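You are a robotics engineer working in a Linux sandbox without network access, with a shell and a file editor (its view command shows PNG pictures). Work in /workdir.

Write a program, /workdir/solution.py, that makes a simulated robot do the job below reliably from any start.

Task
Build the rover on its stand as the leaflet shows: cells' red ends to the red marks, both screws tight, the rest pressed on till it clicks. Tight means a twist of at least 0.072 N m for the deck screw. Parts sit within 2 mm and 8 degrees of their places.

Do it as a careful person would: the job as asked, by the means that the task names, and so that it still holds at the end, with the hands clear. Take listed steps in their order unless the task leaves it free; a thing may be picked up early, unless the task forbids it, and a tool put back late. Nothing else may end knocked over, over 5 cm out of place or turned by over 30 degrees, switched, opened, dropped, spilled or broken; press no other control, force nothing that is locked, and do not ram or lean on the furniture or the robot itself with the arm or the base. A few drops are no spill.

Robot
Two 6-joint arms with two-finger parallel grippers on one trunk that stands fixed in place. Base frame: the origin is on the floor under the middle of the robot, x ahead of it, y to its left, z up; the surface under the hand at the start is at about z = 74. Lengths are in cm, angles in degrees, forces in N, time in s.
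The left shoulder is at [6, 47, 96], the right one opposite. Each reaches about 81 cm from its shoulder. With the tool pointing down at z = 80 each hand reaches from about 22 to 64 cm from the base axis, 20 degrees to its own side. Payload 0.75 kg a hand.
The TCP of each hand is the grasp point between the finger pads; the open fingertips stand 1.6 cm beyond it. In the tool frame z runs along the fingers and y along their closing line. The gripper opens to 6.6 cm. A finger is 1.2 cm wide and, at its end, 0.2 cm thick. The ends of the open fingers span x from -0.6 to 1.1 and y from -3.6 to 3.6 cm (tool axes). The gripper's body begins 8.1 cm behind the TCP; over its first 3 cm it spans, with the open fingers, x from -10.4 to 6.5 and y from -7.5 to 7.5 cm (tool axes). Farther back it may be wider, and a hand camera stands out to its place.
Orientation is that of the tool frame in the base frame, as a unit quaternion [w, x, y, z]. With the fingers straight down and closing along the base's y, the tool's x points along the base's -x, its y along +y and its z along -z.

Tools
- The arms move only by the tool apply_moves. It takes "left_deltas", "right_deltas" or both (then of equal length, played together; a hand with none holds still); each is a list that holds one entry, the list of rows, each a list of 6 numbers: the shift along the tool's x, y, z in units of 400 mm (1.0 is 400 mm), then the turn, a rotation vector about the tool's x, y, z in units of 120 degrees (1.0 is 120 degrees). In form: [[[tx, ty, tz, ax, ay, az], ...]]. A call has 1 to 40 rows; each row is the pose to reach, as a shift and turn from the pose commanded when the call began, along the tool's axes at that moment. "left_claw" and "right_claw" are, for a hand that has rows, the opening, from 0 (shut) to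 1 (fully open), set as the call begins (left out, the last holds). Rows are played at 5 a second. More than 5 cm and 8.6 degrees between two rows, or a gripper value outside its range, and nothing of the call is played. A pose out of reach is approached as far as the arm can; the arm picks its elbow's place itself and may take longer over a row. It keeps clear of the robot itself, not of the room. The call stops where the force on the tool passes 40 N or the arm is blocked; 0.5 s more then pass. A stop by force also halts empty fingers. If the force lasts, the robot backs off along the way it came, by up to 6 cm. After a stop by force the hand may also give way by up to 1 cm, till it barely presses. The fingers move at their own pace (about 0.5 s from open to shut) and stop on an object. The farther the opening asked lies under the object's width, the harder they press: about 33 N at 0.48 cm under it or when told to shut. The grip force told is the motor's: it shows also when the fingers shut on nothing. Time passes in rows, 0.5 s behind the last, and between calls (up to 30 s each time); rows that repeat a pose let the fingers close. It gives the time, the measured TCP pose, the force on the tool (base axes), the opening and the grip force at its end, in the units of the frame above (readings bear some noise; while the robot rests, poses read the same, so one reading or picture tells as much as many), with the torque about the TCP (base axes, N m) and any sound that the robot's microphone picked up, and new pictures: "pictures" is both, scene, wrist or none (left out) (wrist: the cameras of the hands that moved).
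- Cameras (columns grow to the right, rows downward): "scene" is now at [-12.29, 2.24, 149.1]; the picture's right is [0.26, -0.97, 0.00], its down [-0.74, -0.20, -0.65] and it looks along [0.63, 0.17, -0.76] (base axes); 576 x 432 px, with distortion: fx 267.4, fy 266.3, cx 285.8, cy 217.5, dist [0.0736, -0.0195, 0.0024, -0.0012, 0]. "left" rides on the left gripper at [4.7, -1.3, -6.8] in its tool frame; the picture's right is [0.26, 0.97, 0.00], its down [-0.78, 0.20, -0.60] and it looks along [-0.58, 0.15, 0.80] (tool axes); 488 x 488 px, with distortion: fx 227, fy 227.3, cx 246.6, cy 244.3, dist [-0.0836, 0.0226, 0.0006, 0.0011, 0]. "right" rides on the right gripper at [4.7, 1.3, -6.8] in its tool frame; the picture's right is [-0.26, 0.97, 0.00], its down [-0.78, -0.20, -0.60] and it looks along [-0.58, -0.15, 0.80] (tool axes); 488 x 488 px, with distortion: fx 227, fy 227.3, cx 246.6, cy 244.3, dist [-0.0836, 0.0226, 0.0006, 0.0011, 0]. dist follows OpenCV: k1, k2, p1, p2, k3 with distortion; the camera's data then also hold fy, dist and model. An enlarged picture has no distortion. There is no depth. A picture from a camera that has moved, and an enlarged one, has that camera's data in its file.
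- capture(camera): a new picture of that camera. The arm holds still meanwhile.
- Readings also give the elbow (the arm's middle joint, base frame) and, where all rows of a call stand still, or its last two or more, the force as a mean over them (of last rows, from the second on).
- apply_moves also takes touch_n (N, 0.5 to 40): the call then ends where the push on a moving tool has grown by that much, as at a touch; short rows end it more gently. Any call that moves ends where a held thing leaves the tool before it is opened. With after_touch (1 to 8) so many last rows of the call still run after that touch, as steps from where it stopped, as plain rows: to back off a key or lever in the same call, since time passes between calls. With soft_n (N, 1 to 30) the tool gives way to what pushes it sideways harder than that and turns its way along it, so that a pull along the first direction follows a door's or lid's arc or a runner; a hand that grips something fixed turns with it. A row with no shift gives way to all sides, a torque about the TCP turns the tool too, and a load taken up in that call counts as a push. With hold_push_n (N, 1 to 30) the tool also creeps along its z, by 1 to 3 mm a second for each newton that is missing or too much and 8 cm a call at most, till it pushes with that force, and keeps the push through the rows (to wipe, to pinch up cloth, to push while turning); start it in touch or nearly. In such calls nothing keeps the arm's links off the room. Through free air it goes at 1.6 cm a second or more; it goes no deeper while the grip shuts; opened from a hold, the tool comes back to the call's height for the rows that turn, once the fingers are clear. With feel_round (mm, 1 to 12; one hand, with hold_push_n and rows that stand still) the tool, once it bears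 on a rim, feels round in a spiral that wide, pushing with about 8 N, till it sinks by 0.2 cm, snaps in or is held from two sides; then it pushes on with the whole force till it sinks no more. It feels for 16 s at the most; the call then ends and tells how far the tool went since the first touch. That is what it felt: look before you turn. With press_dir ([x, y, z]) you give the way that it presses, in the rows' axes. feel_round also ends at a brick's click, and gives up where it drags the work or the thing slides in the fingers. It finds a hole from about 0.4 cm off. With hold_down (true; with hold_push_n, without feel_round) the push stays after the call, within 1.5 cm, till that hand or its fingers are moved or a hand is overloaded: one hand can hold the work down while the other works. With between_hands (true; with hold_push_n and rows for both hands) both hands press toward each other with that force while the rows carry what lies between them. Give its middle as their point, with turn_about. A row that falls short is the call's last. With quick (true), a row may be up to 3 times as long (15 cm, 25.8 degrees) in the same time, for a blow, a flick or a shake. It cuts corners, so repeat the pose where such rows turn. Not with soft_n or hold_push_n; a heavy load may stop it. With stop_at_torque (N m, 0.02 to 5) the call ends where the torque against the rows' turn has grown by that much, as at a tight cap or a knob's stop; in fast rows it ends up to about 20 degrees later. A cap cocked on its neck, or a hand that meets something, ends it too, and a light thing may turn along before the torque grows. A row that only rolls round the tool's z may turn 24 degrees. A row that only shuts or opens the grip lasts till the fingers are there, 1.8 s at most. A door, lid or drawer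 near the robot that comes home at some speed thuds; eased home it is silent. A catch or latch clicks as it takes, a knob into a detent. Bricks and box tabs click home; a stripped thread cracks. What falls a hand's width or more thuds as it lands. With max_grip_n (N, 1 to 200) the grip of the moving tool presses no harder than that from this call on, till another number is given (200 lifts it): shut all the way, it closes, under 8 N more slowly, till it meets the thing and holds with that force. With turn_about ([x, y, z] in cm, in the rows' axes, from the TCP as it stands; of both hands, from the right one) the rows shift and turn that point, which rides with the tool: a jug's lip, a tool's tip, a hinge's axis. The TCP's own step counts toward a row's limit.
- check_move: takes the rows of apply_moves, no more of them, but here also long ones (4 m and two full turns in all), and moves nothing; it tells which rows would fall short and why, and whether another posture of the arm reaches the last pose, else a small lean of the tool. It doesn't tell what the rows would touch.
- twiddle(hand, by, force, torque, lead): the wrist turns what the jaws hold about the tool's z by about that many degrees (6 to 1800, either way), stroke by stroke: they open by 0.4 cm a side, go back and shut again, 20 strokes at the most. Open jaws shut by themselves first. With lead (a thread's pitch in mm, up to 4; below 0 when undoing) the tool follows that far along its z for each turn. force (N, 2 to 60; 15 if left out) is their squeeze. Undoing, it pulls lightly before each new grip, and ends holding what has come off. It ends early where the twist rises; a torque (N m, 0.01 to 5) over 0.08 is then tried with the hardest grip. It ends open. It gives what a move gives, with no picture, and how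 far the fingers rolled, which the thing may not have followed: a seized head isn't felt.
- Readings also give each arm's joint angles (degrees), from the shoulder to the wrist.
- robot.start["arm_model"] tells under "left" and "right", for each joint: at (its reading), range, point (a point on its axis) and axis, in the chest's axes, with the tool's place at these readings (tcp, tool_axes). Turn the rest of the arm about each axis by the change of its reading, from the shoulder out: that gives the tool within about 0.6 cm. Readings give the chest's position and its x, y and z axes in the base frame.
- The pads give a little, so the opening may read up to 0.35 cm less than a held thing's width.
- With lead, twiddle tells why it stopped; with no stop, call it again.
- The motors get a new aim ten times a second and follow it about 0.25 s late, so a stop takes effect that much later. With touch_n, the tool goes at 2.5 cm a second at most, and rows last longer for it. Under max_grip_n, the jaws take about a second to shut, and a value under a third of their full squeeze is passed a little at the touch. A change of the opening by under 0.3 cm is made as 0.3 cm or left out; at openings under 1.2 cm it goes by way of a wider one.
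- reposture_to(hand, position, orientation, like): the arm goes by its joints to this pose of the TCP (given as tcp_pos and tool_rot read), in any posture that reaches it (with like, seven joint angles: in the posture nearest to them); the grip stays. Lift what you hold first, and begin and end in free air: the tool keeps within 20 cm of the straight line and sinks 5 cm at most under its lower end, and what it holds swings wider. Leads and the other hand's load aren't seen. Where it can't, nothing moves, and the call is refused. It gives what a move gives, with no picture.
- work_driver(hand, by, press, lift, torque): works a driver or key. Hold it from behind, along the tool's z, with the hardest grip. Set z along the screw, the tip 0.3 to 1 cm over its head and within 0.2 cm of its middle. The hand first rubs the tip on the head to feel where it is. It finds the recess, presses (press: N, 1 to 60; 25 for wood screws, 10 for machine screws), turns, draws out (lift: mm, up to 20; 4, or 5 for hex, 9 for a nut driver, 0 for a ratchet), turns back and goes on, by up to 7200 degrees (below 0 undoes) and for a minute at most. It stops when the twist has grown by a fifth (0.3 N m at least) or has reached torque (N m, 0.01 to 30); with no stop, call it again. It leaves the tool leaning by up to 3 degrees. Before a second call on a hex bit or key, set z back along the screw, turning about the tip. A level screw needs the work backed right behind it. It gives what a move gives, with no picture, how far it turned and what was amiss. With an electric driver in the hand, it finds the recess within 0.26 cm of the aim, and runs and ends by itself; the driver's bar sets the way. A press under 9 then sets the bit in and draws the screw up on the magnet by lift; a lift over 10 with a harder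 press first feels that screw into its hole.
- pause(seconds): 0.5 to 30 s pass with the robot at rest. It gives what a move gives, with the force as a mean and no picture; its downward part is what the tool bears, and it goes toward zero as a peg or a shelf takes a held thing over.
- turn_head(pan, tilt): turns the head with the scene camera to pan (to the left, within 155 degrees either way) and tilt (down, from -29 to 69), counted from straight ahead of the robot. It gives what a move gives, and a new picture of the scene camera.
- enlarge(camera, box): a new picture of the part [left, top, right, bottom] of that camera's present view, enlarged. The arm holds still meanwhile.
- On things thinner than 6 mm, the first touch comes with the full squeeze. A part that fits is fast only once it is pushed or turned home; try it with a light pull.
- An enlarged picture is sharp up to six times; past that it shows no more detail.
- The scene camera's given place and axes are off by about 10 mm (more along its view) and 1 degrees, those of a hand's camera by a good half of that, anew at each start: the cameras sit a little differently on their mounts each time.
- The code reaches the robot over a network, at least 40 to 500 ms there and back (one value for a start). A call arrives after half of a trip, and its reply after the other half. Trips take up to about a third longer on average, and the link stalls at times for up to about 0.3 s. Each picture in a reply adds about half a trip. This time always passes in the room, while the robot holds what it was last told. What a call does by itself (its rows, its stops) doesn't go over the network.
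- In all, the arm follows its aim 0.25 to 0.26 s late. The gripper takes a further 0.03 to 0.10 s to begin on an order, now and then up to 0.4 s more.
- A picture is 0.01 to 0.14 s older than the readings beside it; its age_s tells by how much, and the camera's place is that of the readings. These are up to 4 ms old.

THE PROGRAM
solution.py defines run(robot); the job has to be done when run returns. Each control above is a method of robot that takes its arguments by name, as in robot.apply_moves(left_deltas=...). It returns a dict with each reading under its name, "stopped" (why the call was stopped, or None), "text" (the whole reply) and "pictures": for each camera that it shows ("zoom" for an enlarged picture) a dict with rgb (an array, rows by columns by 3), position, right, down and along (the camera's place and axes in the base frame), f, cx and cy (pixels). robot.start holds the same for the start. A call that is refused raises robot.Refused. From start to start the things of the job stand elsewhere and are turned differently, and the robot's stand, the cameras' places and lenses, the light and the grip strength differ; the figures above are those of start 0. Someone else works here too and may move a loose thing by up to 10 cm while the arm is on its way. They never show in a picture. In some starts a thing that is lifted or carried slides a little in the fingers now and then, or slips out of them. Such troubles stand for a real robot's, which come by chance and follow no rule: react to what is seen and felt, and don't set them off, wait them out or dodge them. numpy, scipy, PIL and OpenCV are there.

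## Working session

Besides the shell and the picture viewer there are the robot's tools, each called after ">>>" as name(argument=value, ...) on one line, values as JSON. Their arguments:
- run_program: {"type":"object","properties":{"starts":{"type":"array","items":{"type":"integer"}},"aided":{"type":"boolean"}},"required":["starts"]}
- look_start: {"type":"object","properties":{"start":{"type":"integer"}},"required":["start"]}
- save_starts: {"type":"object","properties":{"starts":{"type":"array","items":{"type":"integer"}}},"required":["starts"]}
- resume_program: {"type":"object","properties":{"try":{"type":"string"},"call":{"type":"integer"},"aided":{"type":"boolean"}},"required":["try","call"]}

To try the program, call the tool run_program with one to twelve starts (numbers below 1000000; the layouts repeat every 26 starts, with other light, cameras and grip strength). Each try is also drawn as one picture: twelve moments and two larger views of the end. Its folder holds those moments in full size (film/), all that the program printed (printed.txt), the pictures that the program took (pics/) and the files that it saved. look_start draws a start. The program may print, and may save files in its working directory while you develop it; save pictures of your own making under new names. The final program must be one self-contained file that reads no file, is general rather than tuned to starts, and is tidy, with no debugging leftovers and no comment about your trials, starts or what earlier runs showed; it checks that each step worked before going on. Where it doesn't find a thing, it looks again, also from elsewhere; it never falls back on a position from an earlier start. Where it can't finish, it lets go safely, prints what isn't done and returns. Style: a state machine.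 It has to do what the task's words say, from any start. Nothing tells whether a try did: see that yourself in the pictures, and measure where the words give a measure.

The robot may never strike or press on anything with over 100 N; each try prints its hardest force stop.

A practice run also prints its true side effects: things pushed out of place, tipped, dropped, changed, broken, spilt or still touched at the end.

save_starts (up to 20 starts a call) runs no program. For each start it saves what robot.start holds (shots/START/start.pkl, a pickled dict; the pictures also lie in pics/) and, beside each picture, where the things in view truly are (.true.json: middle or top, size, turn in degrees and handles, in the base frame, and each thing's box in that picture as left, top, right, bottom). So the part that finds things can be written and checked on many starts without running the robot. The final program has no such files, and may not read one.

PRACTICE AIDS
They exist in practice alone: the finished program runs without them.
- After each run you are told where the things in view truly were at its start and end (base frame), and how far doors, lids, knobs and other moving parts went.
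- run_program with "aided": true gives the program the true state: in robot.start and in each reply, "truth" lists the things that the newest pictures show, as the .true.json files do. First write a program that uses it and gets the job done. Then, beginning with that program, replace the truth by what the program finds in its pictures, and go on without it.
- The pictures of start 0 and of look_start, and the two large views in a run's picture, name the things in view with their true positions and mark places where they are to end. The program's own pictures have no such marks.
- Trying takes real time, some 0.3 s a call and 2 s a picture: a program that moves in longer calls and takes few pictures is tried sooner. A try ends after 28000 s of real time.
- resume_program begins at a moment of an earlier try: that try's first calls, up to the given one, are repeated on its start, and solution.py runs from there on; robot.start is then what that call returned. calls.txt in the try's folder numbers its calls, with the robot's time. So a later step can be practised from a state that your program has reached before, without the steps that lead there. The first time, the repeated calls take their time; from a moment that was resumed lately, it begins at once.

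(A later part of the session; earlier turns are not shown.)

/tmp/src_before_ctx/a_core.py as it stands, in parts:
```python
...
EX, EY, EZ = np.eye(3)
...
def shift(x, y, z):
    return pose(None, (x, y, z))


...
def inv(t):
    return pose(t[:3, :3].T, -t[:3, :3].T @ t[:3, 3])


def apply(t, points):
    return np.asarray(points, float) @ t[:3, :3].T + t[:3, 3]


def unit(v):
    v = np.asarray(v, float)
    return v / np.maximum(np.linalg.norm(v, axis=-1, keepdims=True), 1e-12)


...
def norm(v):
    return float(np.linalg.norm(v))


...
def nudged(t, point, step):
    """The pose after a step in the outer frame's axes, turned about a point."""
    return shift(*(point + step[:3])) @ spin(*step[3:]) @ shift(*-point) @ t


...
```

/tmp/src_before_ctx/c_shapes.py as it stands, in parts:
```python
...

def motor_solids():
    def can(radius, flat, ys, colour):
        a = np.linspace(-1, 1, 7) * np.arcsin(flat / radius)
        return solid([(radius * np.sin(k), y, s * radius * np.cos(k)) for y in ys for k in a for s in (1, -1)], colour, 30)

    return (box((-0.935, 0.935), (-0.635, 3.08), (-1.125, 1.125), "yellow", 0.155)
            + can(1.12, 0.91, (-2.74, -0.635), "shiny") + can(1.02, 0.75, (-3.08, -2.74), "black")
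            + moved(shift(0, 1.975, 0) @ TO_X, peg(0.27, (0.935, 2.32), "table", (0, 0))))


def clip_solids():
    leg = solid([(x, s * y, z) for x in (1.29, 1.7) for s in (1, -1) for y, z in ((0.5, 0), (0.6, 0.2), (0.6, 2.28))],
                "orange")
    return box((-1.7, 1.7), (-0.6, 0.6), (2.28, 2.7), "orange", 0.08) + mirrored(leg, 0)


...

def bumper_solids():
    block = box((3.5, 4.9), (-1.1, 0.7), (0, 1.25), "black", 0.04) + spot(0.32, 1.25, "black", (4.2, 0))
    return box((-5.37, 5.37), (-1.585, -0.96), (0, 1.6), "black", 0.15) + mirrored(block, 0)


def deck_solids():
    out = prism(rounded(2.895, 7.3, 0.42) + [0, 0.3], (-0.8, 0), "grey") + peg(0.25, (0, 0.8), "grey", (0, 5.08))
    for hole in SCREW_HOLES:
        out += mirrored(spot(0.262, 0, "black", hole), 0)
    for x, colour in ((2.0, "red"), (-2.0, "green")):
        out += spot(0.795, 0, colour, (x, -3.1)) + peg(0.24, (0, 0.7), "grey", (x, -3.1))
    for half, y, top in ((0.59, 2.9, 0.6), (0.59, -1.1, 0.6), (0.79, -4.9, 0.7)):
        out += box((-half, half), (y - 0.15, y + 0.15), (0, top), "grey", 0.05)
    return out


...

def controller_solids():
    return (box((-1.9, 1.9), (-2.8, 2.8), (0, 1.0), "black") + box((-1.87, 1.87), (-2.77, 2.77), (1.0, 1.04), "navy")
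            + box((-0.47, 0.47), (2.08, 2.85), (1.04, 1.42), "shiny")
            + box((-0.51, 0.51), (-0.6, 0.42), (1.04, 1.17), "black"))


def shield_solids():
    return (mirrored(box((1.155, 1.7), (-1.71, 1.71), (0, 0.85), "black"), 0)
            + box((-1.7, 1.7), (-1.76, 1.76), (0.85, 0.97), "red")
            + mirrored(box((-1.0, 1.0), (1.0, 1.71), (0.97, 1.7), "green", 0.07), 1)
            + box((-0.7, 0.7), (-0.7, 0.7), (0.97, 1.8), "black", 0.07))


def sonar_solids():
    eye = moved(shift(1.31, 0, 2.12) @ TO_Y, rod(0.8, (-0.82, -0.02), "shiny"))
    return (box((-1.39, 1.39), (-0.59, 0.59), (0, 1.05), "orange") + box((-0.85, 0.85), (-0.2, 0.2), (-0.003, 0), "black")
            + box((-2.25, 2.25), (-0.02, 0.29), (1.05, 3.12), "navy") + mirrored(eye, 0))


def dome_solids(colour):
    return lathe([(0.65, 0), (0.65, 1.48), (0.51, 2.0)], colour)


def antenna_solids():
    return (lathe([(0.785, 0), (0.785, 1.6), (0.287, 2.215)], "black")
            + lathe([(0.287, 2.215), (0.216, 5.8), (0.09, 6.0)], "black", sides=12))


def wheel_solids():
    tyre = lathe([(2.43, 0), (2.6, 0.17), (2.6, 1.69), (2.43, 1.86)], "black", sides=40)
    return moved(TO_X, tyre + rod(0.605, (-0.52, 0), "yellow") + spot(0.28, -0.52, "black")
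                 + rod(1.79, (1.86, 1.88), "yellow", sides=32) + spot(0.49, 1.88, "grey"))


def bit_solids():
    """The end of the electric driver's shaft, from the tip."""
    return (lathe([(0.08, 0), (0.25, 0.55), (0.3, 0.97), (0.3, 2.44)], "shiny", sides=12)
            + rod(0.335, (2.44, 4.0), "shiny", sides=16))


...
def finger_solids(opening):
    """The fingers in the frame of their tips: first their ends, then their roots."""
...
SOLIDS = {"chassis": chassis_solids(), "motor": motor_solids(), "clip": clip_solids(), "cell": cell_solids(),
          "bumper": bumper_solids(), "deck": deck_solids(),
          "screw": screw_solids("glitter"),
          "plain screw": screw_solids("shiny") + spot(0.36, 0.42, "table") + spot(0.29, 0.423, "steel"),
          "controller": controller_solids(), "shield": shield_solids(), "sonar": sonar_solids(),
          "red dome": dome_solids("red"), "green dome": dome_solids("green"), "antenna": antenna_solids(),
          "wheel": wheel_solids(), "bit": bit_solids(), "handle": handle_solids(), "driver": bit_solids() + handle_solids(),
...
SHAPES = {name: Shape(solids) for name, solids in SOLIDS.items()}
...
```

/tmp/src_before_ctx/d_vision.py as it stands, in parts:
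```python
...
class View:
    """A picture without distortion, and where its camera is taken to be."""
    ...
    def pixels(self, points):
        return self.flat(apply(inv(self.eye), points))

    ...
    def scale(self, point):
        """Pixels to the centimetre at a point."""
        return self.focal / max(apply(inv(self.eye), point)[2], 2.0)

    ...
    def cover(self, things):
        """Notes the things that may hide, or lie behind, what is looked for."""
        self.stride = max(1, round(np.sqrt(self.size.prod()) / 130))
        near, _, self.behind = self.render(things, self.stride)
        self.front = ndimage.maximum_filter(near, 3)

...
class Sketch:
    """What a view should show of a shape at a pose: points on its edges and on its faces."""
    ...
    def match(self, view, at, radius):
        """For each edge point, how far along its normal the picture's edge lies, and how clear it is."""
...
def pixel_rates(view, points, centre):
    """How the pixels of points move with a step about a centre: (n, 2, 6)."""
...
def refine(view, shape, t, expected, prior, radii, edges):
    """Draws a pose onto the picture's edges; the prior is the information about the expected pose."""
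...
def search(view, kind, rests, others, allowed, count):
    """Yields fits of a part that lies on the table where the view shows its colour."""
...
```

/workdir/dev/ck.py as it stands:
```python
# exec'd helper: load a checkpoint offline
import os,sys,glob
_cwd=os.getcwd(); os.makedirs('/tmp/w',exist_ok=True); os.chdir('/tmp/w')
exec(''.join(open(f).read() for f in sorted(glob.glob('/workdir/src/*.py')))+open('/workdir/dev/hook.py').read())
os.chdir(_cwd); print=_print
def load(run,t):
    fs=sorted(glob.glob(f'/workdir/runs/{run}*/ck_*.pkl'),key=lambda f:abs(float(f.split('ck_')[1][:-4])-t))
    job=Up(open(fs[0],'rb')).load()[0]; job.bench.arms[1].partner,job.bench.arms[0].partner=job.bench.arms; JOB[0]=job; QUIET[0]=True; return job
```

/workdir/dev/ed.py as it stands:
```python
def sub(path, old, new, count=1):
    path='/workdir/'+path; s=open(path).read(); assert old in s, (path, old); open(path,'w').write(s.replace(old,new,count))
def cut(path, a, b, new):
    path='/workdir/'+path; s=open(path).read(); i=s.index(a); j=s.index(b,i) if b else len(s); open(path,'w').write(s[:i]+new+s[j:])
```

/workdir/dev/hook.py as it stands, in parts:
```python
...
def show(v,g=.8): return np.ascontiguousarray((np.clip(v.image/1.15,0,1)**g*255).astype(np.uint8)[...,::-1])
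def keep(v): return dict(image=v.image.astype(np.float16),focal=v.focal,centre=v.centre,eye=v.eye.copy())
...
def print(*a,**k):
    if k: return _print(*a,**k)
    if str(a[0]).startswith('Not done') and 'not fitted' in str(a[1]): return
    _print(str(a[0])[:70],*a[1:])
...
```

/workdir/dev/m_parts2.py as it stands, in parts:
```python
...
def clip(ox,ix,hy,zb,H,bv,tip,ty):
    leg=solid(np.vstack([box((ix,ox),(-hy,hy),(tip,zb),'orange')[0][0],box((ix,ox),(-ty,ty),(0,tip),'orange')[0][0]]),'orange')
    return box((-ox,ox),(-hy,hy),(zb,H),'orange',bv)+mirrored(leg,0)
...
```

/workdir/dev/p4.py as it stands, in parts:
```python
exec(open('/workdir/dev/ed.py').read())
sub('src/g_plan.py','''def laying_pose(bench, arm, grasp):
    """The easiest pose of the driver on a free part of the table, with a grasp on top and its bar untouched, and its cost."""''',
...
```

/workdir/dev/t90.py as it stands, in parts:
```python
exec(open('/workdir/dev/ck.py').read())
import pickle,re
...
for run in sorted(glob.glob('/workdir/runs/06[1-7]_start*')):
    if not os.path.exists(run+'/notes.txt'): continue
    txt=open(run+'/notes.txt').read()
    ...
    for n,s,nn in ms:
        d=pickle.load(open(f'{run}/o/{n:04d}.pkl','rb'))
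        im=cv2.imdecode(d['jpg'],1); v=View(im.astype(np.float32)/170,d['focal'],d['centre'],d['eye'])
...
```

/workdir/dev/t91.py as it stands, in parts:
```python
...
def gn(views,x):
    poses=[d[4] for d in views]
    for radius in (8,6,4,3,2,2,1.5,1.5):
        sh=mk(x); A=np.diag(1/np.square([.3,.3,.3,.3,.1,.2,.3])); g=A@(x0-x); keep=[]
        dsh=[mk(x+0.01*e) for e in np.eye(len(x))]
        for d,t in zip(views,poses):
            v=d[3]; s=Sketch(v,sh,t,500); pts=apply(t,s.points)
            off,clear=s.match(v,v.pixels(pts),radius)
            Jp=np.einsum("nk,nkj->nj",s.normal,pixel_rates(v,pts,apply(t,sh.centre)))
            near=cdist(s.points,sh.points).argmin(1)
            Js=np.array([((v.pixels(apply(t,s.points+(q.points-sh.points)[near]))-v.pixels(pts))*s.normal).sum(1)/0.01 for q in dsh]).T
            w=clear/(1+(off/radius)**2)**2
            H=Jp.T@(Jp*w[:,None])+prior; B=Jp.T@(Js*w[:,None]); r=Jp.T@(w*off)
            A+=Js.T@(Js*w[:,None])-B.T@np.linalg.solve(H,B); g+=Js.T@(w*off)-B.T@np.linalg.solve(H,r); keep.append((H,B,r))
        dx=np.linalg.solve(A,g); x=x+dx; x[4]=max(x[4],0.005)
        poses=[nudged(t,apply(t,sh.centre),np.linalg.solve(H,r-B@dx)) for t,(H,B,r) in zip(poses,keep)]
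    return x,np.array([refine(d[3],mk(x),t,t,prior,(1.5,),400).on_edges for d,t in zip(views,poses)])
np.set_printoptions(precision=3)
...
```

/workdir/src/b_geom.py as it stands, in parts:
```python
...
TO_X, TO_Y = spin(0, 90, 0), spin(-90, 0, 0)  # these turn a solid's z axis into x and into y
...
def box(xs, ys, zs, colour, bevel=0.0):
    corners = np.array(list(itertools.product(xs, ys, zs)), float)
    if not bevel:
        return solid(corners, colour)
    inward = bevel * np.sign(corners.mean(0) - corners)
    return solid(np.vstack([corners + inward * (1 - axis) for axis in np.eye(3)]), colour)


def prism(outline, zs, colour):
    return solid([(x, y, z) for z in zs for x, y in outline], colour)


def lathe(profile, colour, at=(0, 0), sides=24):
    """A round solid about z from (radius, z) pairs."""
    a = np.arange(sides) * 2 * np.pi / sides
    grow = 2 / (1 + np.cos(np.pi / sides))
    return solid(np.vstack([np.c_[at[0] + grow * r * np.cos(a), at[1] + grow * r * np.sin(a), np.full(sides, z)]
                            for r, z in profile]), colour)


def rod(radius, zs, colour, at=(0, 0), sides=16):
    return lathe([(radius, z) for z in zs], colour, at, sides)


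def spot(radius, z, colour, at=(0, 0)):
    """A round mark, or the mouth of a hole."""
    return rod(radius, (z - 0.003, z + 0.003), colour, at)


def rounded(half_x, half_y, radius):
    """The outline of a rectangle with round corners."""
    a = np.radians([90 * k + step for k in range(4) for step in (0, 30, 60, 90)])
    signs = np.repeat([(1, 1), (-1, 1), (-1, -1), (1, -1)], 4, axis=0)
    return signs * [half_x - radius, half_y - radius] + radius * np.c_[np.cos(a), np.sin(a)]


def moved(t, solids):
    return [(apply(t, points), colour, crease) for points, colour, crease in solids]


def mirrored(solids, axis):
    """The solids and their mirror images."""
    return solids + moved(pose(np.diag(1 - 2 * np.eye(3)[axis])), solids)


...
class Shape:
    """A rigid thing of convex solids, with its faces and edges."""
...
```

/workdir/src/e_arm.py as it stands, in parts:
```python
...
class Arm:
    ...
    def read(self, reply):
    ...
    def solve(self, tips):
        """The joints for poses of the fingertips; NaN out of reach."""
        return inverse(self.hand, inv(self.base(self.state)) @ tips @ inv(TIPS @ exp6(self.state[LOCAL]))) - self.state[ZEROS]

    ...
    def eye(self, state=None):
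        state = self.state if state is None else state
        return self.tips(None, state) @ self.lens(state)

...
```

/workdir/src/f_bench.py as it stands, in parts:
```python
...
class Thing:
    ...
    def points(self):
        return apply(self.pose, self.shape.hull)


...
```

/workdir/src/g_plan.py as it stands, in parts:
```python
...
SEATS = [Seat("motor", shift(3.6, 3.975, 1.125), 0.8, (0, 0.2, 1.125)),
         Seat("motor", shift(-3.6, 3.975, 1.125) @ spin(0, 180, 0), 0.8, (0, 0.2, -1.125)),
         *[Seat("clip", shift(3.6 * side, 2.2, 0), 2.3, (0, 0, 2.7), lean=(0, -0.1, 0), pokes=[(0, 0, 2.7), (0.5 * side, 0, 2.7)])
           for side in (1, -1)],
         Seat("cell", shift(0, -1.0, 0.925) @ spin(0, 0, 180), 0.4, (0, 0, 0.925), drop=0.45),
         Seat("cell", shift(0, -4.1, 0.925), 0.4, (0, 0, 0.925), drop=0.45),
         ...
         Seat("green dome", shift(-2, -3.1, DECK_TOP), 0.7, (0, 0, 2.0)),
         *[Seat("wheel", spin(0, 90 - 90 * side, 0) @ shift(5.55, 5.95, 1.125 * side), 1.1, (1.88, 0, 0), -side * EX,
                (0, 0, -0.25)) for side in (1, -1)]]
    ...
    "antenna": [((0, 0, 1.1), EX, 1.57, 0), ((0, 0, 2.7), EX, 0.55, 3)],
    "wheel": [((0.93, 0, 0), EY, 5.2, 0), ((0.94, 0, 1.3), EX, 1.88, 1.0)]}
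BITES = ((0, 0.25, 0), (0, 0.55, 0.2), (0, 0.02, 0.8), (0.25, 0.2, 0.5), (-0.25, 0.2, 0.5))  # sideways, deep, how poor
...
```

```bash
cd /workdir; cat > /tmp/ed3.py <<'EOF'
exec(open('/workdir/dev/ed.py').read())
cut('src/c_shapes.py','def wheel_solids','def bit_solids','''def wheel_solids():
    tyre = lathe([(2.6, 0), (2.6, 1.59), (2.39, 1.8)], "black", sides=40)
    return moved(TO_X, tyre + rod(0.605, (-0.52, 0), "yellow") + spot(0.28, -0.52, "black")
                 + spot(1.795, 1.803, "yellow", sides=32) + spot(0.485, 1.806, "grey"))


''')
sub('src/b_geom.py','''def spot(radius, z, colour, at=(0, 0)):
    """A round mark, or the mouth of a hole."""
    return rod(radius, (z - 0.003, z + 0.003), colour, at)''','''def spot(radius, z, colour, at=(0, 0), sides=16):
    """A round mark, or the mouth of a hole."""
    return rod(radius, (z - 0.003, z + 0.003), colour, at, sides)''')
EOF
python3 /tmp/ed3.py; cat > dev/t92.py <<'EOF'
exec(open('/workdir/dev/ck.py').read())
import pickle,re,random
np.set_printoptions(precision=3)
SRC=open('/workdir/src/c_shapes.py').read()
def views(kind,most=60):
    found=[]
    for run in sorted(glob.glob('/workdir/runs/06[0-7]_start*')+glob.glob('/workdir/runs/05[4-9]_start*')):
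        if not os.path.exists(run+'/notes.txt'): continue
        for n,s,nn in re.findall(r'#(\d+) '+kind+r' (\d\S+) sh.*? (n\d+ r\S+)',open(run+'/notes.txt').read()):
            if float(s)>0.6 and not nn.startswith('n25') and os.path.exists(f'{run}/o/{int(n):04d}.pkl'): found.append((run,int(n)))
    random.seed(1); random.shuffle(found); out=[]
    for run,n in found:
        d=pickle.load(open(f'{run}/o/{n:04d}.pkl','rb'))
        v=View(cv2.imdecode(d['jpg'],1).astype(np.float32)/170,d['focal'],d['centre'],d['eye'])
        if v.scale(d['pose'][:3,3])<35: continue
        others=[]; fs=[p for k,p in d['others'] if k=='fingers']
        if fs:
            side=0 if run and norm(fs[0][:3,3]-d['eye'][:3,3])<12 else None
            for op in d['opening']:
                if op<6.5 or min(d['opening'])>6.5: others=[(Shape(s),fs[0]) for s in finger_solids(op)]
        others+=[(SHAPES[k],p) for k,p in d['others'] if k in SHAPES and norm(p[:3,3]-d['pose'][:3,3])<12]
        v.cover(others); out.append((v,d['pose']))
        if len(out)==most: break
    return out
prior=np.linalg.inv(np.diag(np.square([1,1,1,10,10,10])))
def refit(kind,fn,args,fixed):
    code=re.search(r'def '+fn+r'\(.*?\n\n\n',SRC,re.S).group(0)
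    vals=sorted({float(m) for m in re.findall(r'\d+\.\d+',code)}); x0=np.array(vals)
    def mk(x):
        g=dict(globals()); exec(re.sub(r'\d+\.\d+',lambda m:repr(float(x[vals.index(float(m.group(0)))])),code),g); return Shape(g[fn](*args))
    vs=views(kind); sh=mk(x0); poses=[(refine(v,sh,t,t,prior,(5,3,1.5),400) or type('F',(),dict(pose=t))).pose for v,t in vs]
    sc=lambda sh,poses:np.mean([getattr(refine(v,sh,t,t,prior,(1.5,),400),'on_edges',0) for (v,_),t in zip(vs,poses)])
    before=sc(sh,poses); x=x0.copy()
    for radius in (7,5,4,3,2,2,1.5):
        sh=mk(x); A=np.diag(1/np.square([1e-4 if v in fixed else .05 for v in vals])); g=A@(x0-x); keep=[]
        dsh=[mk(x+0.01*e) for e in np.eye(len(x))]
        for (v,_),t in zip(vs,poses):
            s=Sketch(v,sh,t,400); pts=apply(t,s.points)
            if len(pts)<10: keep.append((np.eye(6),np.zeros((6,len(x))),np.zeros(6))); continue
            off,clear=s.match(v,v.pixels(pts),radius)
            Jp=np.einsum("nk,nkj->nj",s.normal,pixel_rates(v,pts,apply(t,sh.centre)))
            a,b=sh.points[sh.ends[:,0]],sh.points[sh.ends[:,1]]; u=np.clip((((s.points[:,None]-a)*(b-a)).sum(2))/np.maximum(((b-a)**2).sum(1),1e-9),0,1)
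            k=np.linalg.norm(a+u[...,None]*(b-a)-s.points[:,None],axis=2).argmin(1); u=u[np.arange(len(k)),k][:,None]
            Js=np.array([((v.pixels(apply(t,s.points+(1-u)*(q.points-sh.points)[sh.ends[k,0]]+u*(q.points-sh.points)[sh.ends[k,1]]))-v.pixels(pts))*s.normal).sum(1)/0.01 for q in dsh]).T
            w=clear/(1+(off/radius)**2)**2
            H=Jp.T@(Jp*w[:,None])+prior; B=Jp.T@(Js*w[:,None]); r=Jp.T@(w*off)
            A+=Js.T@(Js*w[:,None])-B.T@np.linalg.solve(H,B); g+=Js.T@(w*off)-B.T@np.linalg.solve(H,r); keep.append((H,B,r))
        dx=np.linalg.solve(A,g); x=x+dx
        poses=[nudged(t,apply(t,sh.centre),np.linalg.solve(H,r-B@dx)) for t,(H,B,r) in zip(poses,keep)]
    print(kind,len(vs),'%.3f -> %.3f'%(before,sc(mk(x),poses)),' '.join(f'{a}>{b:.3f}' for a,b in zip(x0,x) if abs(a-b)>0.012),flush=True)
for a in [('wheel','wheel_solids',(),[2.6]),('antenna','antenna_solids',(),[0.785]),('green dome','dome_solids',('green',),[0.65]),('red dome','dome_solids',('red',),[0.65]),
          ('motor','motor_solids',(),[0.935,3.08]),('controller','controller_solids',(),[1.9]),('shield','shield_solids',(),[1.7]),('sonar','sonar_solids',(),[1.39]),('bumper','bumper_solids',(),[4.2]),('clip','clip_solids',(),[1.7]),('deck','deck_solids',(),[2.895])]:
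    try: refit(*a)
    except Exception as e: print(a[0],repr(e))
EOF
time python3 dev/t92.py
```

```text
wheel 60 0.829 -> 0.872 0.52>0.604 1.806>1.852
antenna 60 0.891 -> 0.899 1.6>1.613 2.215>2.137 5.8>5.761 6.0>5.956
green dome 60 0.597 -> 0.720 1.48>1.394 2.0>1.858
red dome 60 0.658 -> 0.742 1.48>1.396 2.0>1.885
motor 60 0.762 -> 0.771 1.02>1.080
controller 52 0.659 -> 0.805 0.42>0.385 1.0>0.769 1.04>0.932 1.17>1.068 1.42>1.383 1.87>1.801 2.08>2.049 2.77>2.703 2.85>2.792
shield 52 0.703 -> 0.839 0.07>0.050 0.85>0.837 0.97>0.987 1.76>1.804
sonar 60 0.696 -> 0.743 0.2>0.276 0.82>0.782 0.85>0.817 1.05>1.030 2.12>2.075 3.12>3.102
bumper 60 0.883 -> 0.901 0.04>0.093 0.15>0.194 0.7>0.686 1.25>1.370 1.6>1.683 4.9>4.865 5.37>5.353
clip 60 0.851 -> 0.850 0.2>0.139
deck 1 0.733 -> 0.831 0.05>0.080 0.15>0.186 0.25>0.262 0.262>0.276 0.42>0.377 0.6>0.493 0.79>0.811 0.8>0.779 1.1>0.927 2.9>2.759 5.08>5.066
real	1m20.554s
user	1m34.064s
sys	0m1.791s
```

```bash
cd /workdir; python3 - <<'EOF'
import json,glob,collections
S=collections.defaultdict(collections.Counter)
for f in glob.glob('shots/*/**/*.true.json',recursive=True):
    d=json.load(open(f))
    for t in (d if isinstance(d,list) else d.get('things',[])):
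        S[t.get('name')][tuple(t.get('size',()))]+=1
for k,v in S.items(): print(k,v.most_common(3))
EOF
for k in "red dome" "green dome" antenna controller shield sonar bumper; do echo -n "$k: "; for r in runs/05[7-9]* runs/06*; do awk -v K="$k" '/^[a-z_]* t[0-9]/{k=$4; if($5=="dome")k=k" dome"} k==K && / R aim/{print $(NF-2)}' $r/notes.txt 2>/dev/null| uniq | tr '\n' ' '; done; echo; done
```

```text
gear motor [((6.2, 2.2, 3.2), 162)]
battery cell [((6.5, 1.8, 1.8), 162)]
rover deck [((5.8, 14.6, 1.6), 81)]
motor clip [((3.4, 1.2, 2.7), 162)]
front bumper [((10.8, 2.3, 1.6), 81)]
deck screw [((0.9, 0.9, 1.7), 138)]
rover controller [((3.8, 5.6, 1.6), 81)]
motor shield [((3.4, 3.6, 1.8), 81)]
sonar sensor [((4.5, 1.4, 3.1), 81)]
lamp dome [((1.3, 1.3, 2.0), 153)]
rover antenna [((1.6, 1.6, 6.0), 81)]
rover wheel [((5.2, 5.2, 2.4), 33)]
red dome: 1.2 1.21 1.18 1.19 1.19 1.21 1.16 1.21 1.2 1.19 
green dome: 1.18 1.17 1.22 1.2 1.23 1.21 1.2 1.19 1.2 1.19 
antenna: 1.48 1.5 1.48 1.52 1.48 1.47 1.49 1.48 1.49 1.5 1.48 
controller: 32.9 3.69 32.4 3.67 33.0 3.69 33.1 3.57 28.2 5.55 33.1 3.7 30.1 3.67 32.1 3.69 32.9 3.7 33.0 3.69 32.2 5.52 32.2 3.68 
shield: 3.29 3.3 3.31 3.66 3.29 3.29 3.29 3.29 3.29 3.57 3.51 3.48 
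sonar: 4.39 4.4 4.41 4.4 4.38 4.38 4.4 4.4 4.39 4.38 4.38 
bumper: 2.21 2.2 2.2 2.2 2.22 2.21 2.2 2.2 2.21 2.21 2.2 2.2 2.2 2.2 2.2 2.22 2.2 
```

```bash
cd /workdir; cat > dev/t93.py <<'EOF'
exec(open('/workdir/dev/t92.py').read().split('for a in [')[0])
rows=[]
for kind in sys.argv[1:]:
    vs=views(kind,40); vs=sorted(vs,key=lambda q:-q[0].scale(q[1][:3,3]))[:20:5]; ims=[]
    for v,t in vs:
        sh=SHAPES[kind]; f=refine(v,sh,t,t,prior,(5,3,1.5),400); t=f.pose
        px=v.pixels(apply(t,sh.points)); c=(px.min(0)+px.max(0))/2; h=np.ptp(px,axis=0).max()*0.58; k=240/h
        M=np.array([[k,0,240-k*c[0]],[0,k,240-k*c[1]]]); im=cv2.warpAffine(show(v,0.55),M,(480,480),flags=cv2.INTER_CUBIC)
        for u in Sketch(v,sh,t,150).at: cv2.circle(im,tuple(np.round((M@np.r_[u,1])*8).astype(int)),7,(255,0,255),-1,cv2.LINE_AA,3)
        ims.append(im)
    rows.append(np.hstack(ims))
cv2.imwrite('/workdir/v/a.png',np.vstack(rows))
EOF
python3 dev/t93.py "green dome" controller sonar
```

```text
(no output)
```

View /workdir/v/a.png

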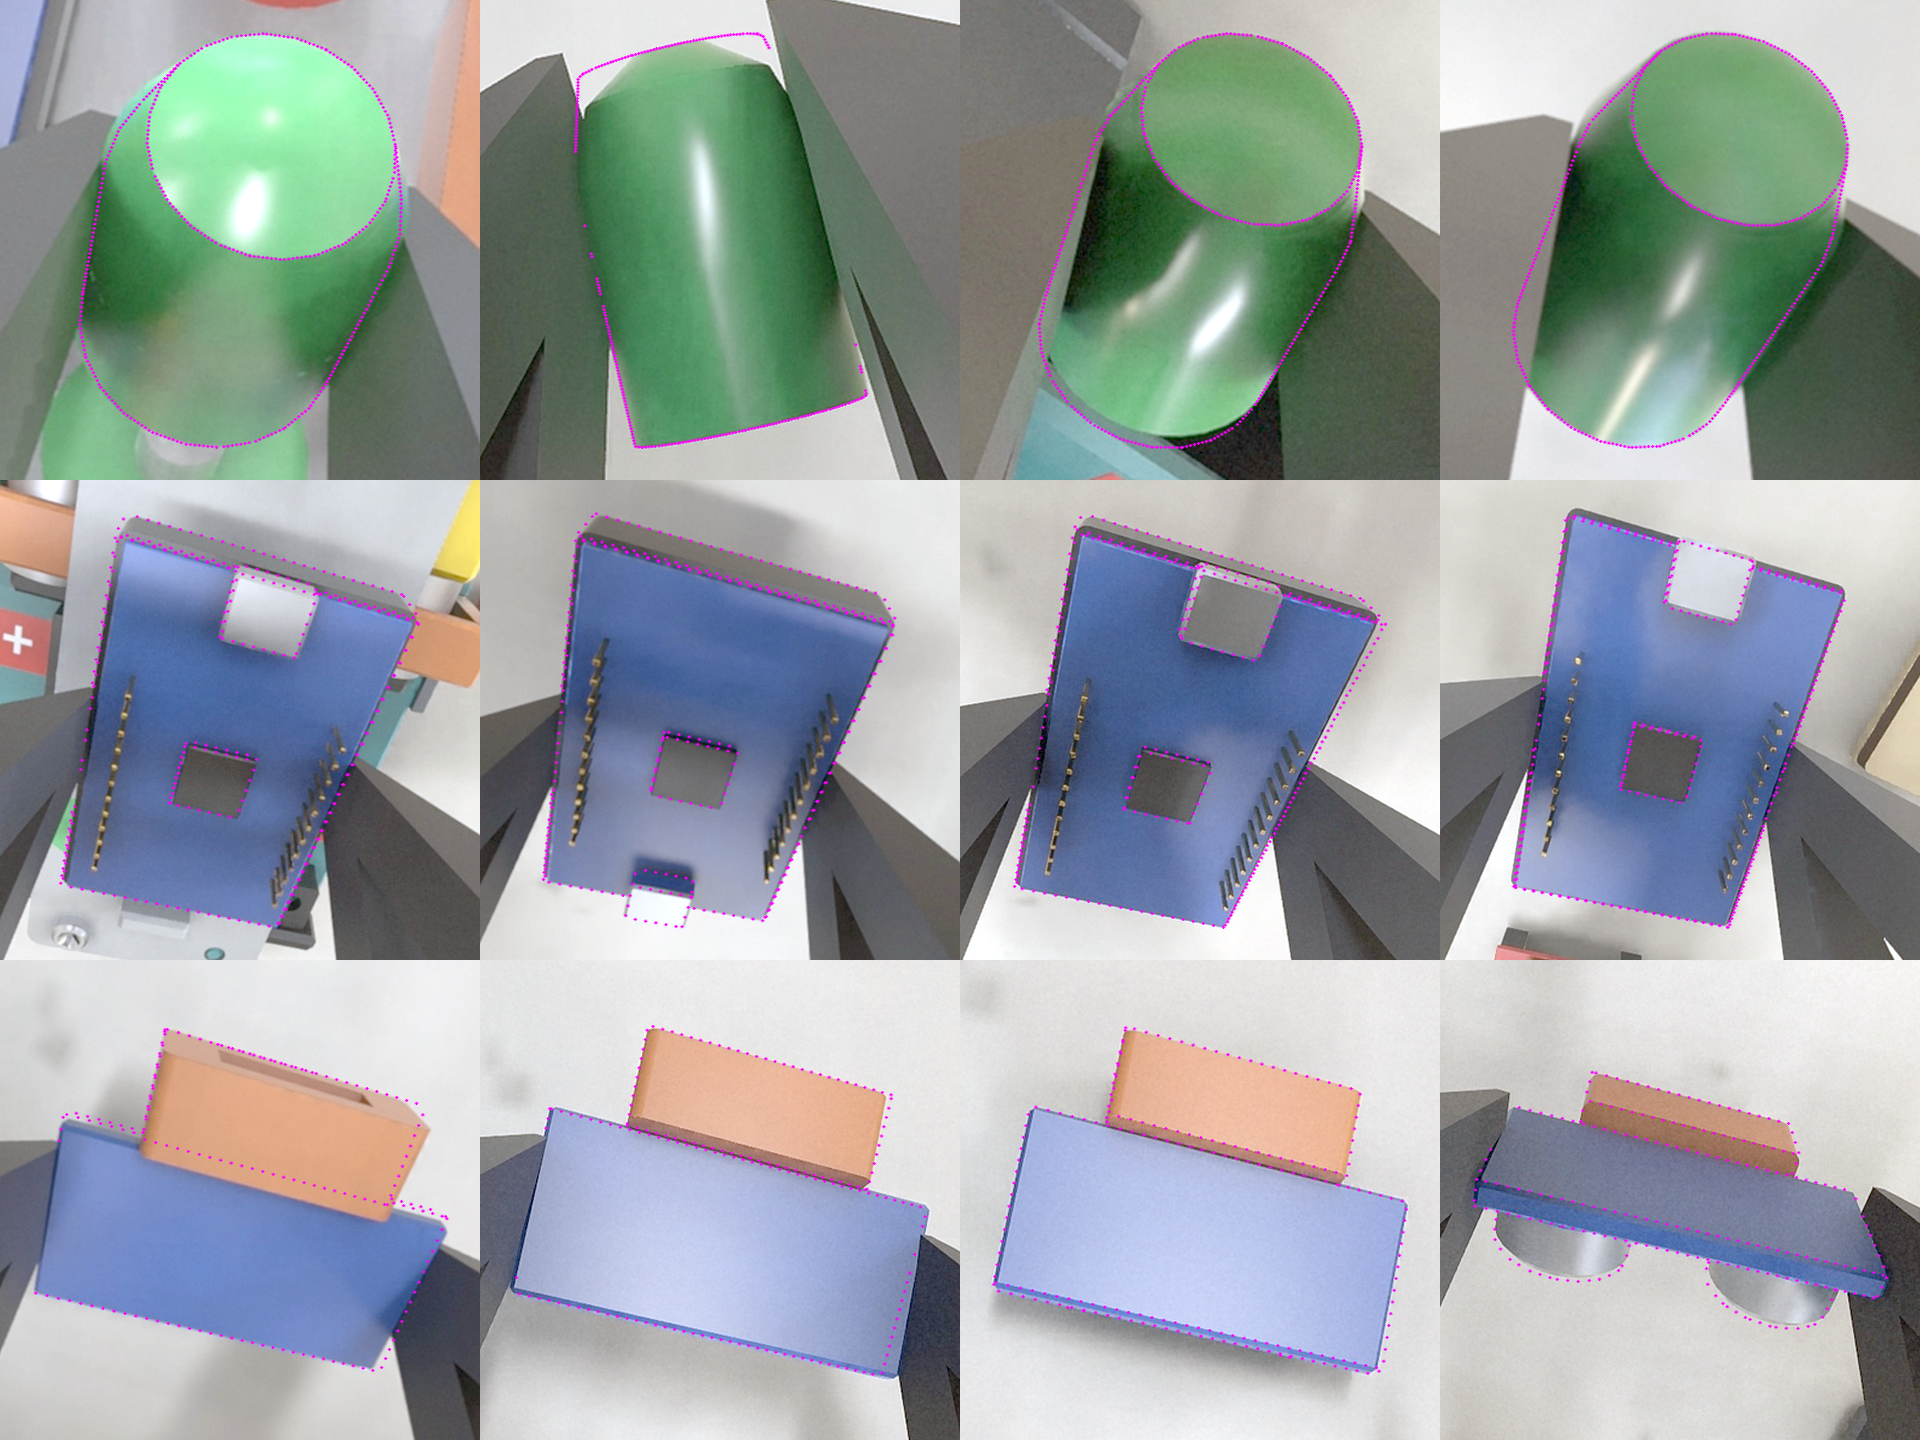

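```bash
cd /workdir; cat > /tmp/ed4.py <<'EOF'
exec(open('/workdir/dev/ed.py').read())
cut('src/c_shapes.py','def controller_solids','def antenna_solids','''def controller_solids():
    return (prism(rounded(1.9, 2.8, 0.15), (0.001, 0.84), "black") + prism(rounded(1.8, 2.7, 0.08), (0.84, 1.0), "navy")
            + box((-0.47, 0.47), (2.05, 2.79), (1.0, 1.45), "shiny", 0.05)
            + box((-0.51, 0.51), (-0.6, 0.39), (1.0, 1.14), "black"))


def shield_solids():
    return (mirrored(box((1.155, 1.7), (-1.71, 1.71), (0, 0.84), "black"), 0)
            + box((-1.7, 1.7), (-1.8, 1.8), (0.84, 0.99), "red")
            + mirrored(box((-1.0, 1.0), (1.001, 1.705), (0.99, 1.702), "green", 0.05), 1)
            + box((-0.7, 0.7), (-0.7, 0.7), (0.99, 1.801), "black", 0.05))


def sonar_solids():
    eye = moved(shift(1.31, 0, 2.08) @ TO_Y, rod(0.8, (-0.79, -0.02), "shiny"))
    return (prism(rounded(1.39, 0.59, 0.15), (0, 1.03), "orange") + box((-0.85, 0.85), (-0.2, 0.2), (-0.003, 0), "orange")
            + box((-2.25, 2.25), (-0.02, 0.29), (1.031, 3.1), "navy", 0.04) + mirrored(eye, 0))


def dome_solids(colour):
    return lathe([(0.65, 0), (0.65, 1.4), (0.52, 1.78), (0.01, 2.0)], colour)


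''')
sub('src/c_shapes.py','rod(0.605, (-0.52, 0), "yellow") + spot(0.28, -0.52, "black")','rod(0.605, (-0.6, 0), "yellow") + spot(0.28, -0.6, "black")')
sub('src/c_shapes.py','spot(0.485, 1.806, "grey"))','rod(0.485, (1.806, 1.85), "grey"))')
sub('src/c_shapes.py','''(0.785, 1.6), (0.287, 2.215)], "black")
            + lathe([(0.287, 2.215), (0.216, 5.8), (0.09, 6.0)]''','''(0.785, 1.61), (0.287, 2.15)], "black")
            + lathe([(0.287, 2.15), (0.216, 5.78), (0.09, 5.98)]''')
EOF
python3 /tmp/ed4.py; cat > dev/t94.py <<'EOF'
exec(open('/workdir/dev/t92.py').read().split('for a in [')[0])
for a in [('wheel','wheel_solids',(),[2.6,1.803,1.806]),('antenna','antenna_solids',(),[0.785]),('green dome','dome_solids',('green',),[0.65,0.01]),('red dome','dome_solids',('red',),[0.65,0.01]),
          ('controller','controller_solids',(),[1.9,1.0]),('shield','shield_solids',(),[1.7]),('sonar','sonar_solids',(),[2.25,0.003])]:
    refit(*a)
EOF
time python3 dev/t94.py
```

```text
wheel 60 0.884 -> 0.885 
antenna 60 0.896 -> 0.897 1.61>1.623 2.15>2.108 5.78>5.757 5.98>5.952
green dome 60 0.696 -> 0.750 0.52>0.501 1.78>1.827 2.0>2.102
red dome 60 0.735 -> 0.783 0.52>0.498 1.78>1.827 2.0>2.064
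controller 52 0.825 -> 0.849 0.001>0.061 0.05>0.024 0.08>0.044 1.45>1.395 2.79>2.804
shield 52 0.827 -> 0.846 0.99>0.977 1.155>1.143
sonar 60 0.773 -> 0.822 0.2>0.185 0.29>0.303 0.85>0.824 1.03>1.005 2.08>2.030
real	1m1.145s
user	1m14.975s
sys	0m1.239s
```

```bash
cd /workdir; cat > /tmp/ed5.py <<'EOF'
exec(open('/workdir/dev/ed.py').read())
cut('src/c_shapes.py','def controller_solids','def wheel_solids','''def controller_solids():
    return (prism(rounded(1.9, 2.8, 0.15), (0.03, 0.84), "black") + box((-1.8, 1.8), (-2.7, 2.7), (0.84, 1.0), "navy", 0.03)
            + box((-0.47, 0.47), (2.05, 2.8), (1.0, 1.4), "shiny", 0.03)
            + box((-0.51, 0.51), (-0.6, 0.39), (1.0, 1.14), "black"))


def shield_solids():
    return (mirrored(box((1.145, 1.7), (-1.71, 1.71), (0, 0.84), "black"), 0)
            + box((-1.7, 1.7), (-1.8, 1.8), (0.84, 0.98), "red")
            + mirrored(box((-1.0, 1.0), (1.0, 1.7), (0.98, 1.7), "green", 0.05), 1)
            + box((-0.7, 0.7), (-0.7, 0.7), (0.98, 1.8), "black", 0.05))


def sonar_solids():
    eye = moved(shift(1.31, 0, 2.03) @ TO_Y, rod(0.8, (-0.79, -0.01), "shiny"))
    return (prism(rounded(1.39, 0.59, 0.15), (0, 1.0), "orange") + box((-0.82, 0.82), (-0.18, 0.18), (-0.003, 0), "orange")
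            + box((-2.25, 2.25), (-0.01, 0.3), (1.02, 3.1), "navy", 0.04) + mirrored(eye, 0))


def dome_solids(colour):
    return lathe([(0.645, 0), (0.645, 1.39), (0.495, 1.81), (0.01, 2.05)], colour)


def antenna_solids():
    return (lathe([(0.79, 0), (0.79, 1.63), (0.29, 2.12)], "black")
            + lathe([(0.29, 2.12), (0.217, 5.8), (0.09, 6.0)], "black", sides=12))


''')
sub('src/g_plan.py','''"wheel": [((0.93, 0, 0), EY, 5.2, 0), ((0.94, 0, 1.3), EX, 1.88, 1.0)]''','''"wheel": [((0.85, 0, 0), EY, 5.2, 0), ((0.9, 0, 1.3), EX, 1.8, 1.0)]''')
sub('src/g_plan.py','1.1, (1.88, 0, 0)','1.1, (1.85, 0, 0)')
EOF
python3 /tmp/ed5.py; cat > dev/t95.py <<'EOF'
exec(open('/workdir/dev/ck.py').read())
import pickle,re,random
np.set_printoptions(precision=3)
def built(idx): return Shape(SOLIDS['chassis']+[p for i in idx if SEATS[i].kind!='screw' for p in moved(SEATS[i].pose,SOLIDS[SEATS[i].kind])])
base=built(range(8)); acc={i:[np.zeros((3,3)),np.zeros(3),0] for i in range(18)}
prior=np.linalg.inv(np.diag(np.square([1,1,1,5,5,5]))); tight=np.linalg.inv(np.diag(np.square([.2,.2,.2,.05,.05,.05])))
cnt=0
for run in sorted(glob.glob('/workdir/runs/06[0-7]_start*')+glob.glob('/workdir/runs/05[4-9]_start*')):
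    if not os.path.exists(run+'/notes.txt'): continue
    ms=re.findall(r'#(\d+) built (\d\S+) sh(\S+) .*? n7 ',open(run+'/notes.txt').read())
    for n,s,share in ms[-22:]:
        if float(s)<0.66 or float(share)<0.3: continue
        d=pickle.load(open(f'{run}/o/{int(n):04d}.pkl','rb'))
        if d['done']<13: continue
        v=View(cv2.imdecode(d['jpg'],1).astype(np.float32)/170,d['focal'],d['centre'],d['eye']); t=d['pose']
        fs=[p for k,p in d['others'] if k=='fingers']; hid=[(SHAPES[k],p) for k,p in d['others'] if k in SHAPES]
        hid+=[(Shape(s),p) for p in fs for op in d['opening'] for s in finger_solids(op)]
        parts=range(10,d['done']-1)
        v.cover(hid+[(SHAPES[SEATS[i].kind],t@SEATS[i].pose) for i in parts])
        f=refine(v,base,t,t,prior,(3,2,1.5),700)
        if not f or f.on_edges<0.5: continue
        t=f.pose; cnt+=1
        for i in parts:
            v.cover(hid+[(base,t)]+[(SHAPES[SEATS[j].kind],t@SEATS[j].pose) for j in parts if j!=i]); g=t@SEATS[i].pose; sh=SHAPES[SEATS[i].kind]
            p=refine(v,sh,g,g,tight,(5,3,1.5),300)
            if p and p.on_edges>0.55 and p.share>0.5:
                R=t[:3,:3]; I=np.linalg.inv(np.linalg.inv(R.T@p.information[:3,:3]@R+1e-3*np.eye(3))+0.03**2*np.eye(3)); acc[i][0]+=I; acc[i][1]+=I@R.T@(p.pose-g)[:3,3]; acc[i][2]+=1
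print(cnt)
for i,(I,g,n) in acc.items():
    if n: print(i,SEATS[i].kind,n,np.linalg.solve(I,g),np.sqrt(np.diag(np.linalg.inv(I))))
EOF
time python3 dev/t95.py
```

```text
88
10 controller 44 [-0.005  0.018 -0.05 ] [0.005 0.005 0.006]
11 shield 67 [-0.006  0.008 -0.025] [0.004 0.004 0.005]
12 sonar 53 [-0.005 -0.003 -0.005] [0.005 0.005 0.006]
13 antenna 29 [ 0.001  0.017 -0.006] [0.008 0.007 0.009]
14 red dome 33 [ 0.031  0.018 -0.013] [0.008 0.006 0.01 ]
15 green dome 25 [ 0.009  0.028 -0.021] [0.01  0.007 0.011]
16 wheel 6 [ 0.19   0.091 -0.285] [0.017 0.019 0.038]
17 wheel 4 [-0.137  0.006 -0.113] [0.019 0.023 0.047]
real	0m15.587s
user	0m15.486s
sys	0m0.248s
```

```bash
cd /workdir; ls runs/067_start74 | grep -v ck_; for r in runs/05[7-9]* runs/06*; do awk '/^[a-z_]* t[0-9]/{k=$4} k=="wheel" && (/ R 8:/|| / R .*snap/){printf "%s  ", substr($0,1,28)} END{print ""}' $r/notes.txt 2>/dev/null; done | grep R; grep -l wheel shots/*/pics/*.true.json | head -3; grep -h "^finish" -A3 runs/06*/notes.txt | grep built
```

```text
calls.txt
film
film.png
notes.txt
o
pics
printed.txt
solution.py
torque.txt
 R 8: m [-10  10 -14] 0.6 F    R 16: m [-30   6 -13] 2.2 F   R 8: m [-17  18   8] 0.2 F    R 16: m [-4 21  3] 1.1 F [-  
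 R 8: m [-4  7 11] 0.3 F [ -   R 16: m [-28  12   6] 1.5 F   R 8: m [11 18  7] 0.6 F [4    R 16: m [28 17  0] 0.7 F [   
 R 8: m [1 9 9] 0.2 F [ -9 -   R 16: m [-23  18  24] 1.9 F   R 8: m [ 9 11 14] 0.4 F [-1   R 16: m [37 17 13] 2.6 F [-  
 R 8: m [-3  9 20] 0.5 F [ 6   R 16: m [-29  15  19] 0.8 F   R 8: m [ 8 13  4] 0.5 F [-2   R 16: m [33 15  5] 0.8 F [-  
 R 8: m [  1  11 -15] 0.2 F    R 16: m [-20  15 -25] 1.8 F   R 8: m [0 1 6] 0.3 F [-10     R 16: m [19  7  8] 1.7 F [-  
 R 8: m [ 1 10 25] 0.4 F [ -   R 16: m [-13  11  18] 0.8 F   R 8: m [7 4 6] 0.0 F [-1  8   R 16: m [21  9 -2] 1.4 F [-  
 R 8: m [  4  10 -12] 0.6 F    R 13: m [ -6   5 -10] 0.7 F  
 R 8: m [1 0 2] 0.3 F [  8 -   R 16: m [-16   5  11] 0.6 F  
 R 8: m [0 2 3] 0.3 F [-1 -8   R 16: m [-23   7  13] 1.3 F   R 8: m [ 6 12  5] 0.3 F [0    R 16: m [31 14  3] 0.9 F [-  
 R 8: m [ 0 20 -9] 0.1 F [-2   R 16: m [-19  18  -9] 0.9 F   R 8: m [11 16 21] 0.5 F [-3   R 16: m [32 26 16] 1.1 F [-  
shots/10/pics/000_left.true.json
shots/10/pics/000_right.true.json
shots/10/pics/000_scene.true.json
   #529 built 0.71 sh0.97 [ 0.07 -0.14  0.03 -0.1  -0.02 -1.09] n7 r0.8 0.5s
   #348 built 0.75 sh1.00 [ 0.03 -0.15 -0.02  0.35  0.09 -0.98] n7 r0.7 0.4s
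   #356 built 0.71 sh0.99 [ 0.03 -0.13 -0.03  0.14  0.23 -0.89] n7 r0.8 0.5s
   #321 built 0.76 sh0.98 [-0.04 -0.05  0.01 -0.06 -0.1  -1.15] n7 r0.7 0.5s
   #305 built 0.74 sh1.00 [ 0.04 -0.09  0.04 -0.04  0.09 -1.16] n7 r0.8 0.4s
   #351 built 0.75 sh1.00 [-0.01 -0.15 -0.01  0.26 -0.17 -0.52] n7 r0.8 0.4s
```

```bash
cd /workdir; cat > dev/t96.py <<'EOF'
exec(open('/workdir/dev/ck.py').read())
import pickle,re,random
np.set_printoptions(precision=3)
def built(idx): return Shape(SOLIDS['chassis']+[p for i in idx if SEATS[i].kind!='screw' for p in moved(SEATS[i].pose,SOLIDS[SEATS[i].kind])])
base=built(range(2,16)); acc={i:[np.zeros((3,3)),np.zeros(3),0] for i in range(18)}
prior=np.linalg.inv(np.diag(np.square([1,1,1,5,5,5]))); tight=np.linalg.inv(np.diag(np.square([.3,.3,.3,.05,.05,.05])))
ims=[]
for run in sorted(glob.glob('/workdir/runs/06[0-7]_start*')+glob.glob('/workdir/runs/05[4-9]_start*')):
    if not os.path.exists(run+'/notes.txt'): continue
    ms=re.findall(r'#(\d+) built (\d\S+) sh(\S+) .*? n7 ',open(run+'/notes.txt').read())
    for n,s,share in ms[-12:]:
        if float(s)<0.62 or float(share)<0.3: continue
        d=pickle.load(open(f'{run}/o/{int(n):04d}.pkl','rb'))
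        if d['done']<17: continue
        v=View(cv2.imdecode(d['jpg'],1).astype(np.float32)/170,d['focal'],d['centre'],d['eye']); t=d['pose']
        fs=[p for k,p in d['others'] if k=='fingers']; hid=[(SHAPES[k],p) for k,p in d['others'] if k in SHAPES]
        hid+=[(Shape(s),p) for p in fs for op in d['opening'] for s in finger_solids(op)]
        parts=[0,1]+list(range(16,d['done']-1))
        v.cover(hid+[(SHAPES[SEATS[i].kind],t@SEATS[i].pose) for i in parts])
        f=refine(v,base,t,t,prior,(3,2,1.5),700)
        if not f or f.on_edges<0.5: continue
        t=f.pose; im=show(v,.6)
        for i in parts:
            v.cover(hid+[(base,t)]+[(SHAPES[SEATS[j].kind],t@SEATS[j].pose) for j in parts if j!=i]); g=t@SEATS[i].pose; sh=SHAPES[SEATS[i].kind]
            p=refine(v,sh,g,g,tight,(8,5,3,1.5),300)
            for u in Sketch(v,sh,g,300).at: cv2.circle(im,tuple(np.round(u*8).astype(int)),5,(255,0,255),-1,cv2.LINE_AA,3)
            if p and p.on_edges>0.5 and p.share>0.3:
                R=t[:3,:3]; I=np.linalg.inv(np.linalg.inv(R.T@p.information[:3,:3]@R+1e-3*np.eye(3))+0.03**2*np.eye(3)); acc[i][0]+=I; acc[i][1]+=I@R.T@(p.pose-g)[:3,3]; acc[i][2]+=1
                if i>2: print(run[-11:],n,i,round(p.on_edges,2),R.T@(p.pose-g)[:3,3],'sight',R.T@unit(g[:3,3]-v.eye[:3,3]))
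        if d['done']==19: ims.append(cv2.resize(im,(640,640)))
for i,(I,g,n) in acc.items():
    if n: print(i,SEATS[i].kind,n,np.linalg.solve(I,g),np.sqrt(np.diag(np.linalg.inv(I))))
cv2.imwrite('/workdir/v/a.png',np.hstack(ims[:3]))
EOF
time python3 dev/t96.py
```

```text
057_start18 372 16 0.62 [ 0.248 -0.05   0.063] sight [-0.119  0.576 -0.809]
057_start18 385 16 0.57 [ 0.257 -0.126  0.136] sight [-0.119  0.588 -0.8  ]
057_start18 393 17 0.58 [-0.184  0.085 -0.324] sight [ 0.115  0.015 -0.993]
057_start19 337 17 0.56 [-0.174  0.114 -0.315] sight [ 0.251  0.152 -0.956]
060_start22 529 16 0.67 [ 0.275  0.151 -0.414] sight [ 0.372  0.334 -0.866]
060_start23 348 17 0.57 [-0.045  0.047 -0.349] sight [ 0.272  0.148 -0.951]
061_start25 356 16 0.66 [ 0.261  0.127 -0.409] sight [ 0.392  0.185 -0.901]
061_start25 356 17 0.61 [-0.158  0.003  0.068] sight [-0.051  0.201 -0.978]
066_start73 321 16 0.71 [ 0.211  0.056 -0.25 ] sight [ 0.397  0.195 -0.897]
066_start73 321 17 0.58 [-0.16  -0.01  -0.034] sight [-0.034  0.212 -0.977]
067_start70 372 16 0.66 [ 0.211  0.127 -0.194] sight [-0.049  0.565 -0.823]
067_start70 382 16 0.6 [ 0.216  0.143 -0.26 ] sight [-0.057  0.584 -0.81 ]
067_start74 305 16 0.61 [ 0.136  0.182 -0.455] sight [-0.197  0.392 -0.899]
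067_start74 305 17 0.87 [-0.385  0.139 -0.337] sight [-0.519  0.342 -0.783]
067_start95 348 16 0.59 [ 0.1    0.06  -0.091] sight [-0.044  0.625 -0.779]
067_start95 351 16 0.72 [ 0.283  0.185 -0.494] sight [ 0.178  0.37  -0.912]
067_start95 351 17 0.73 [-0.33   0.201 -0.615] sight [-0.203  0.368 -0.907]
0 motor 11 [0.047 0.035 0.027] [0.011 0.013 0.019]
1 motor 9 [-0.11   0.045  0.034] [0.015 0.011 0.022]
16 wheel 10 [ 0.188  0.096 -0.217] [0.011 0.017 0.028]
17 wheel 7 [-0.174  0.055 -0.191] [0.013 0.016 0.035]
real	0m5.487s
user	0m5.121s
sys	0m0.199s
```

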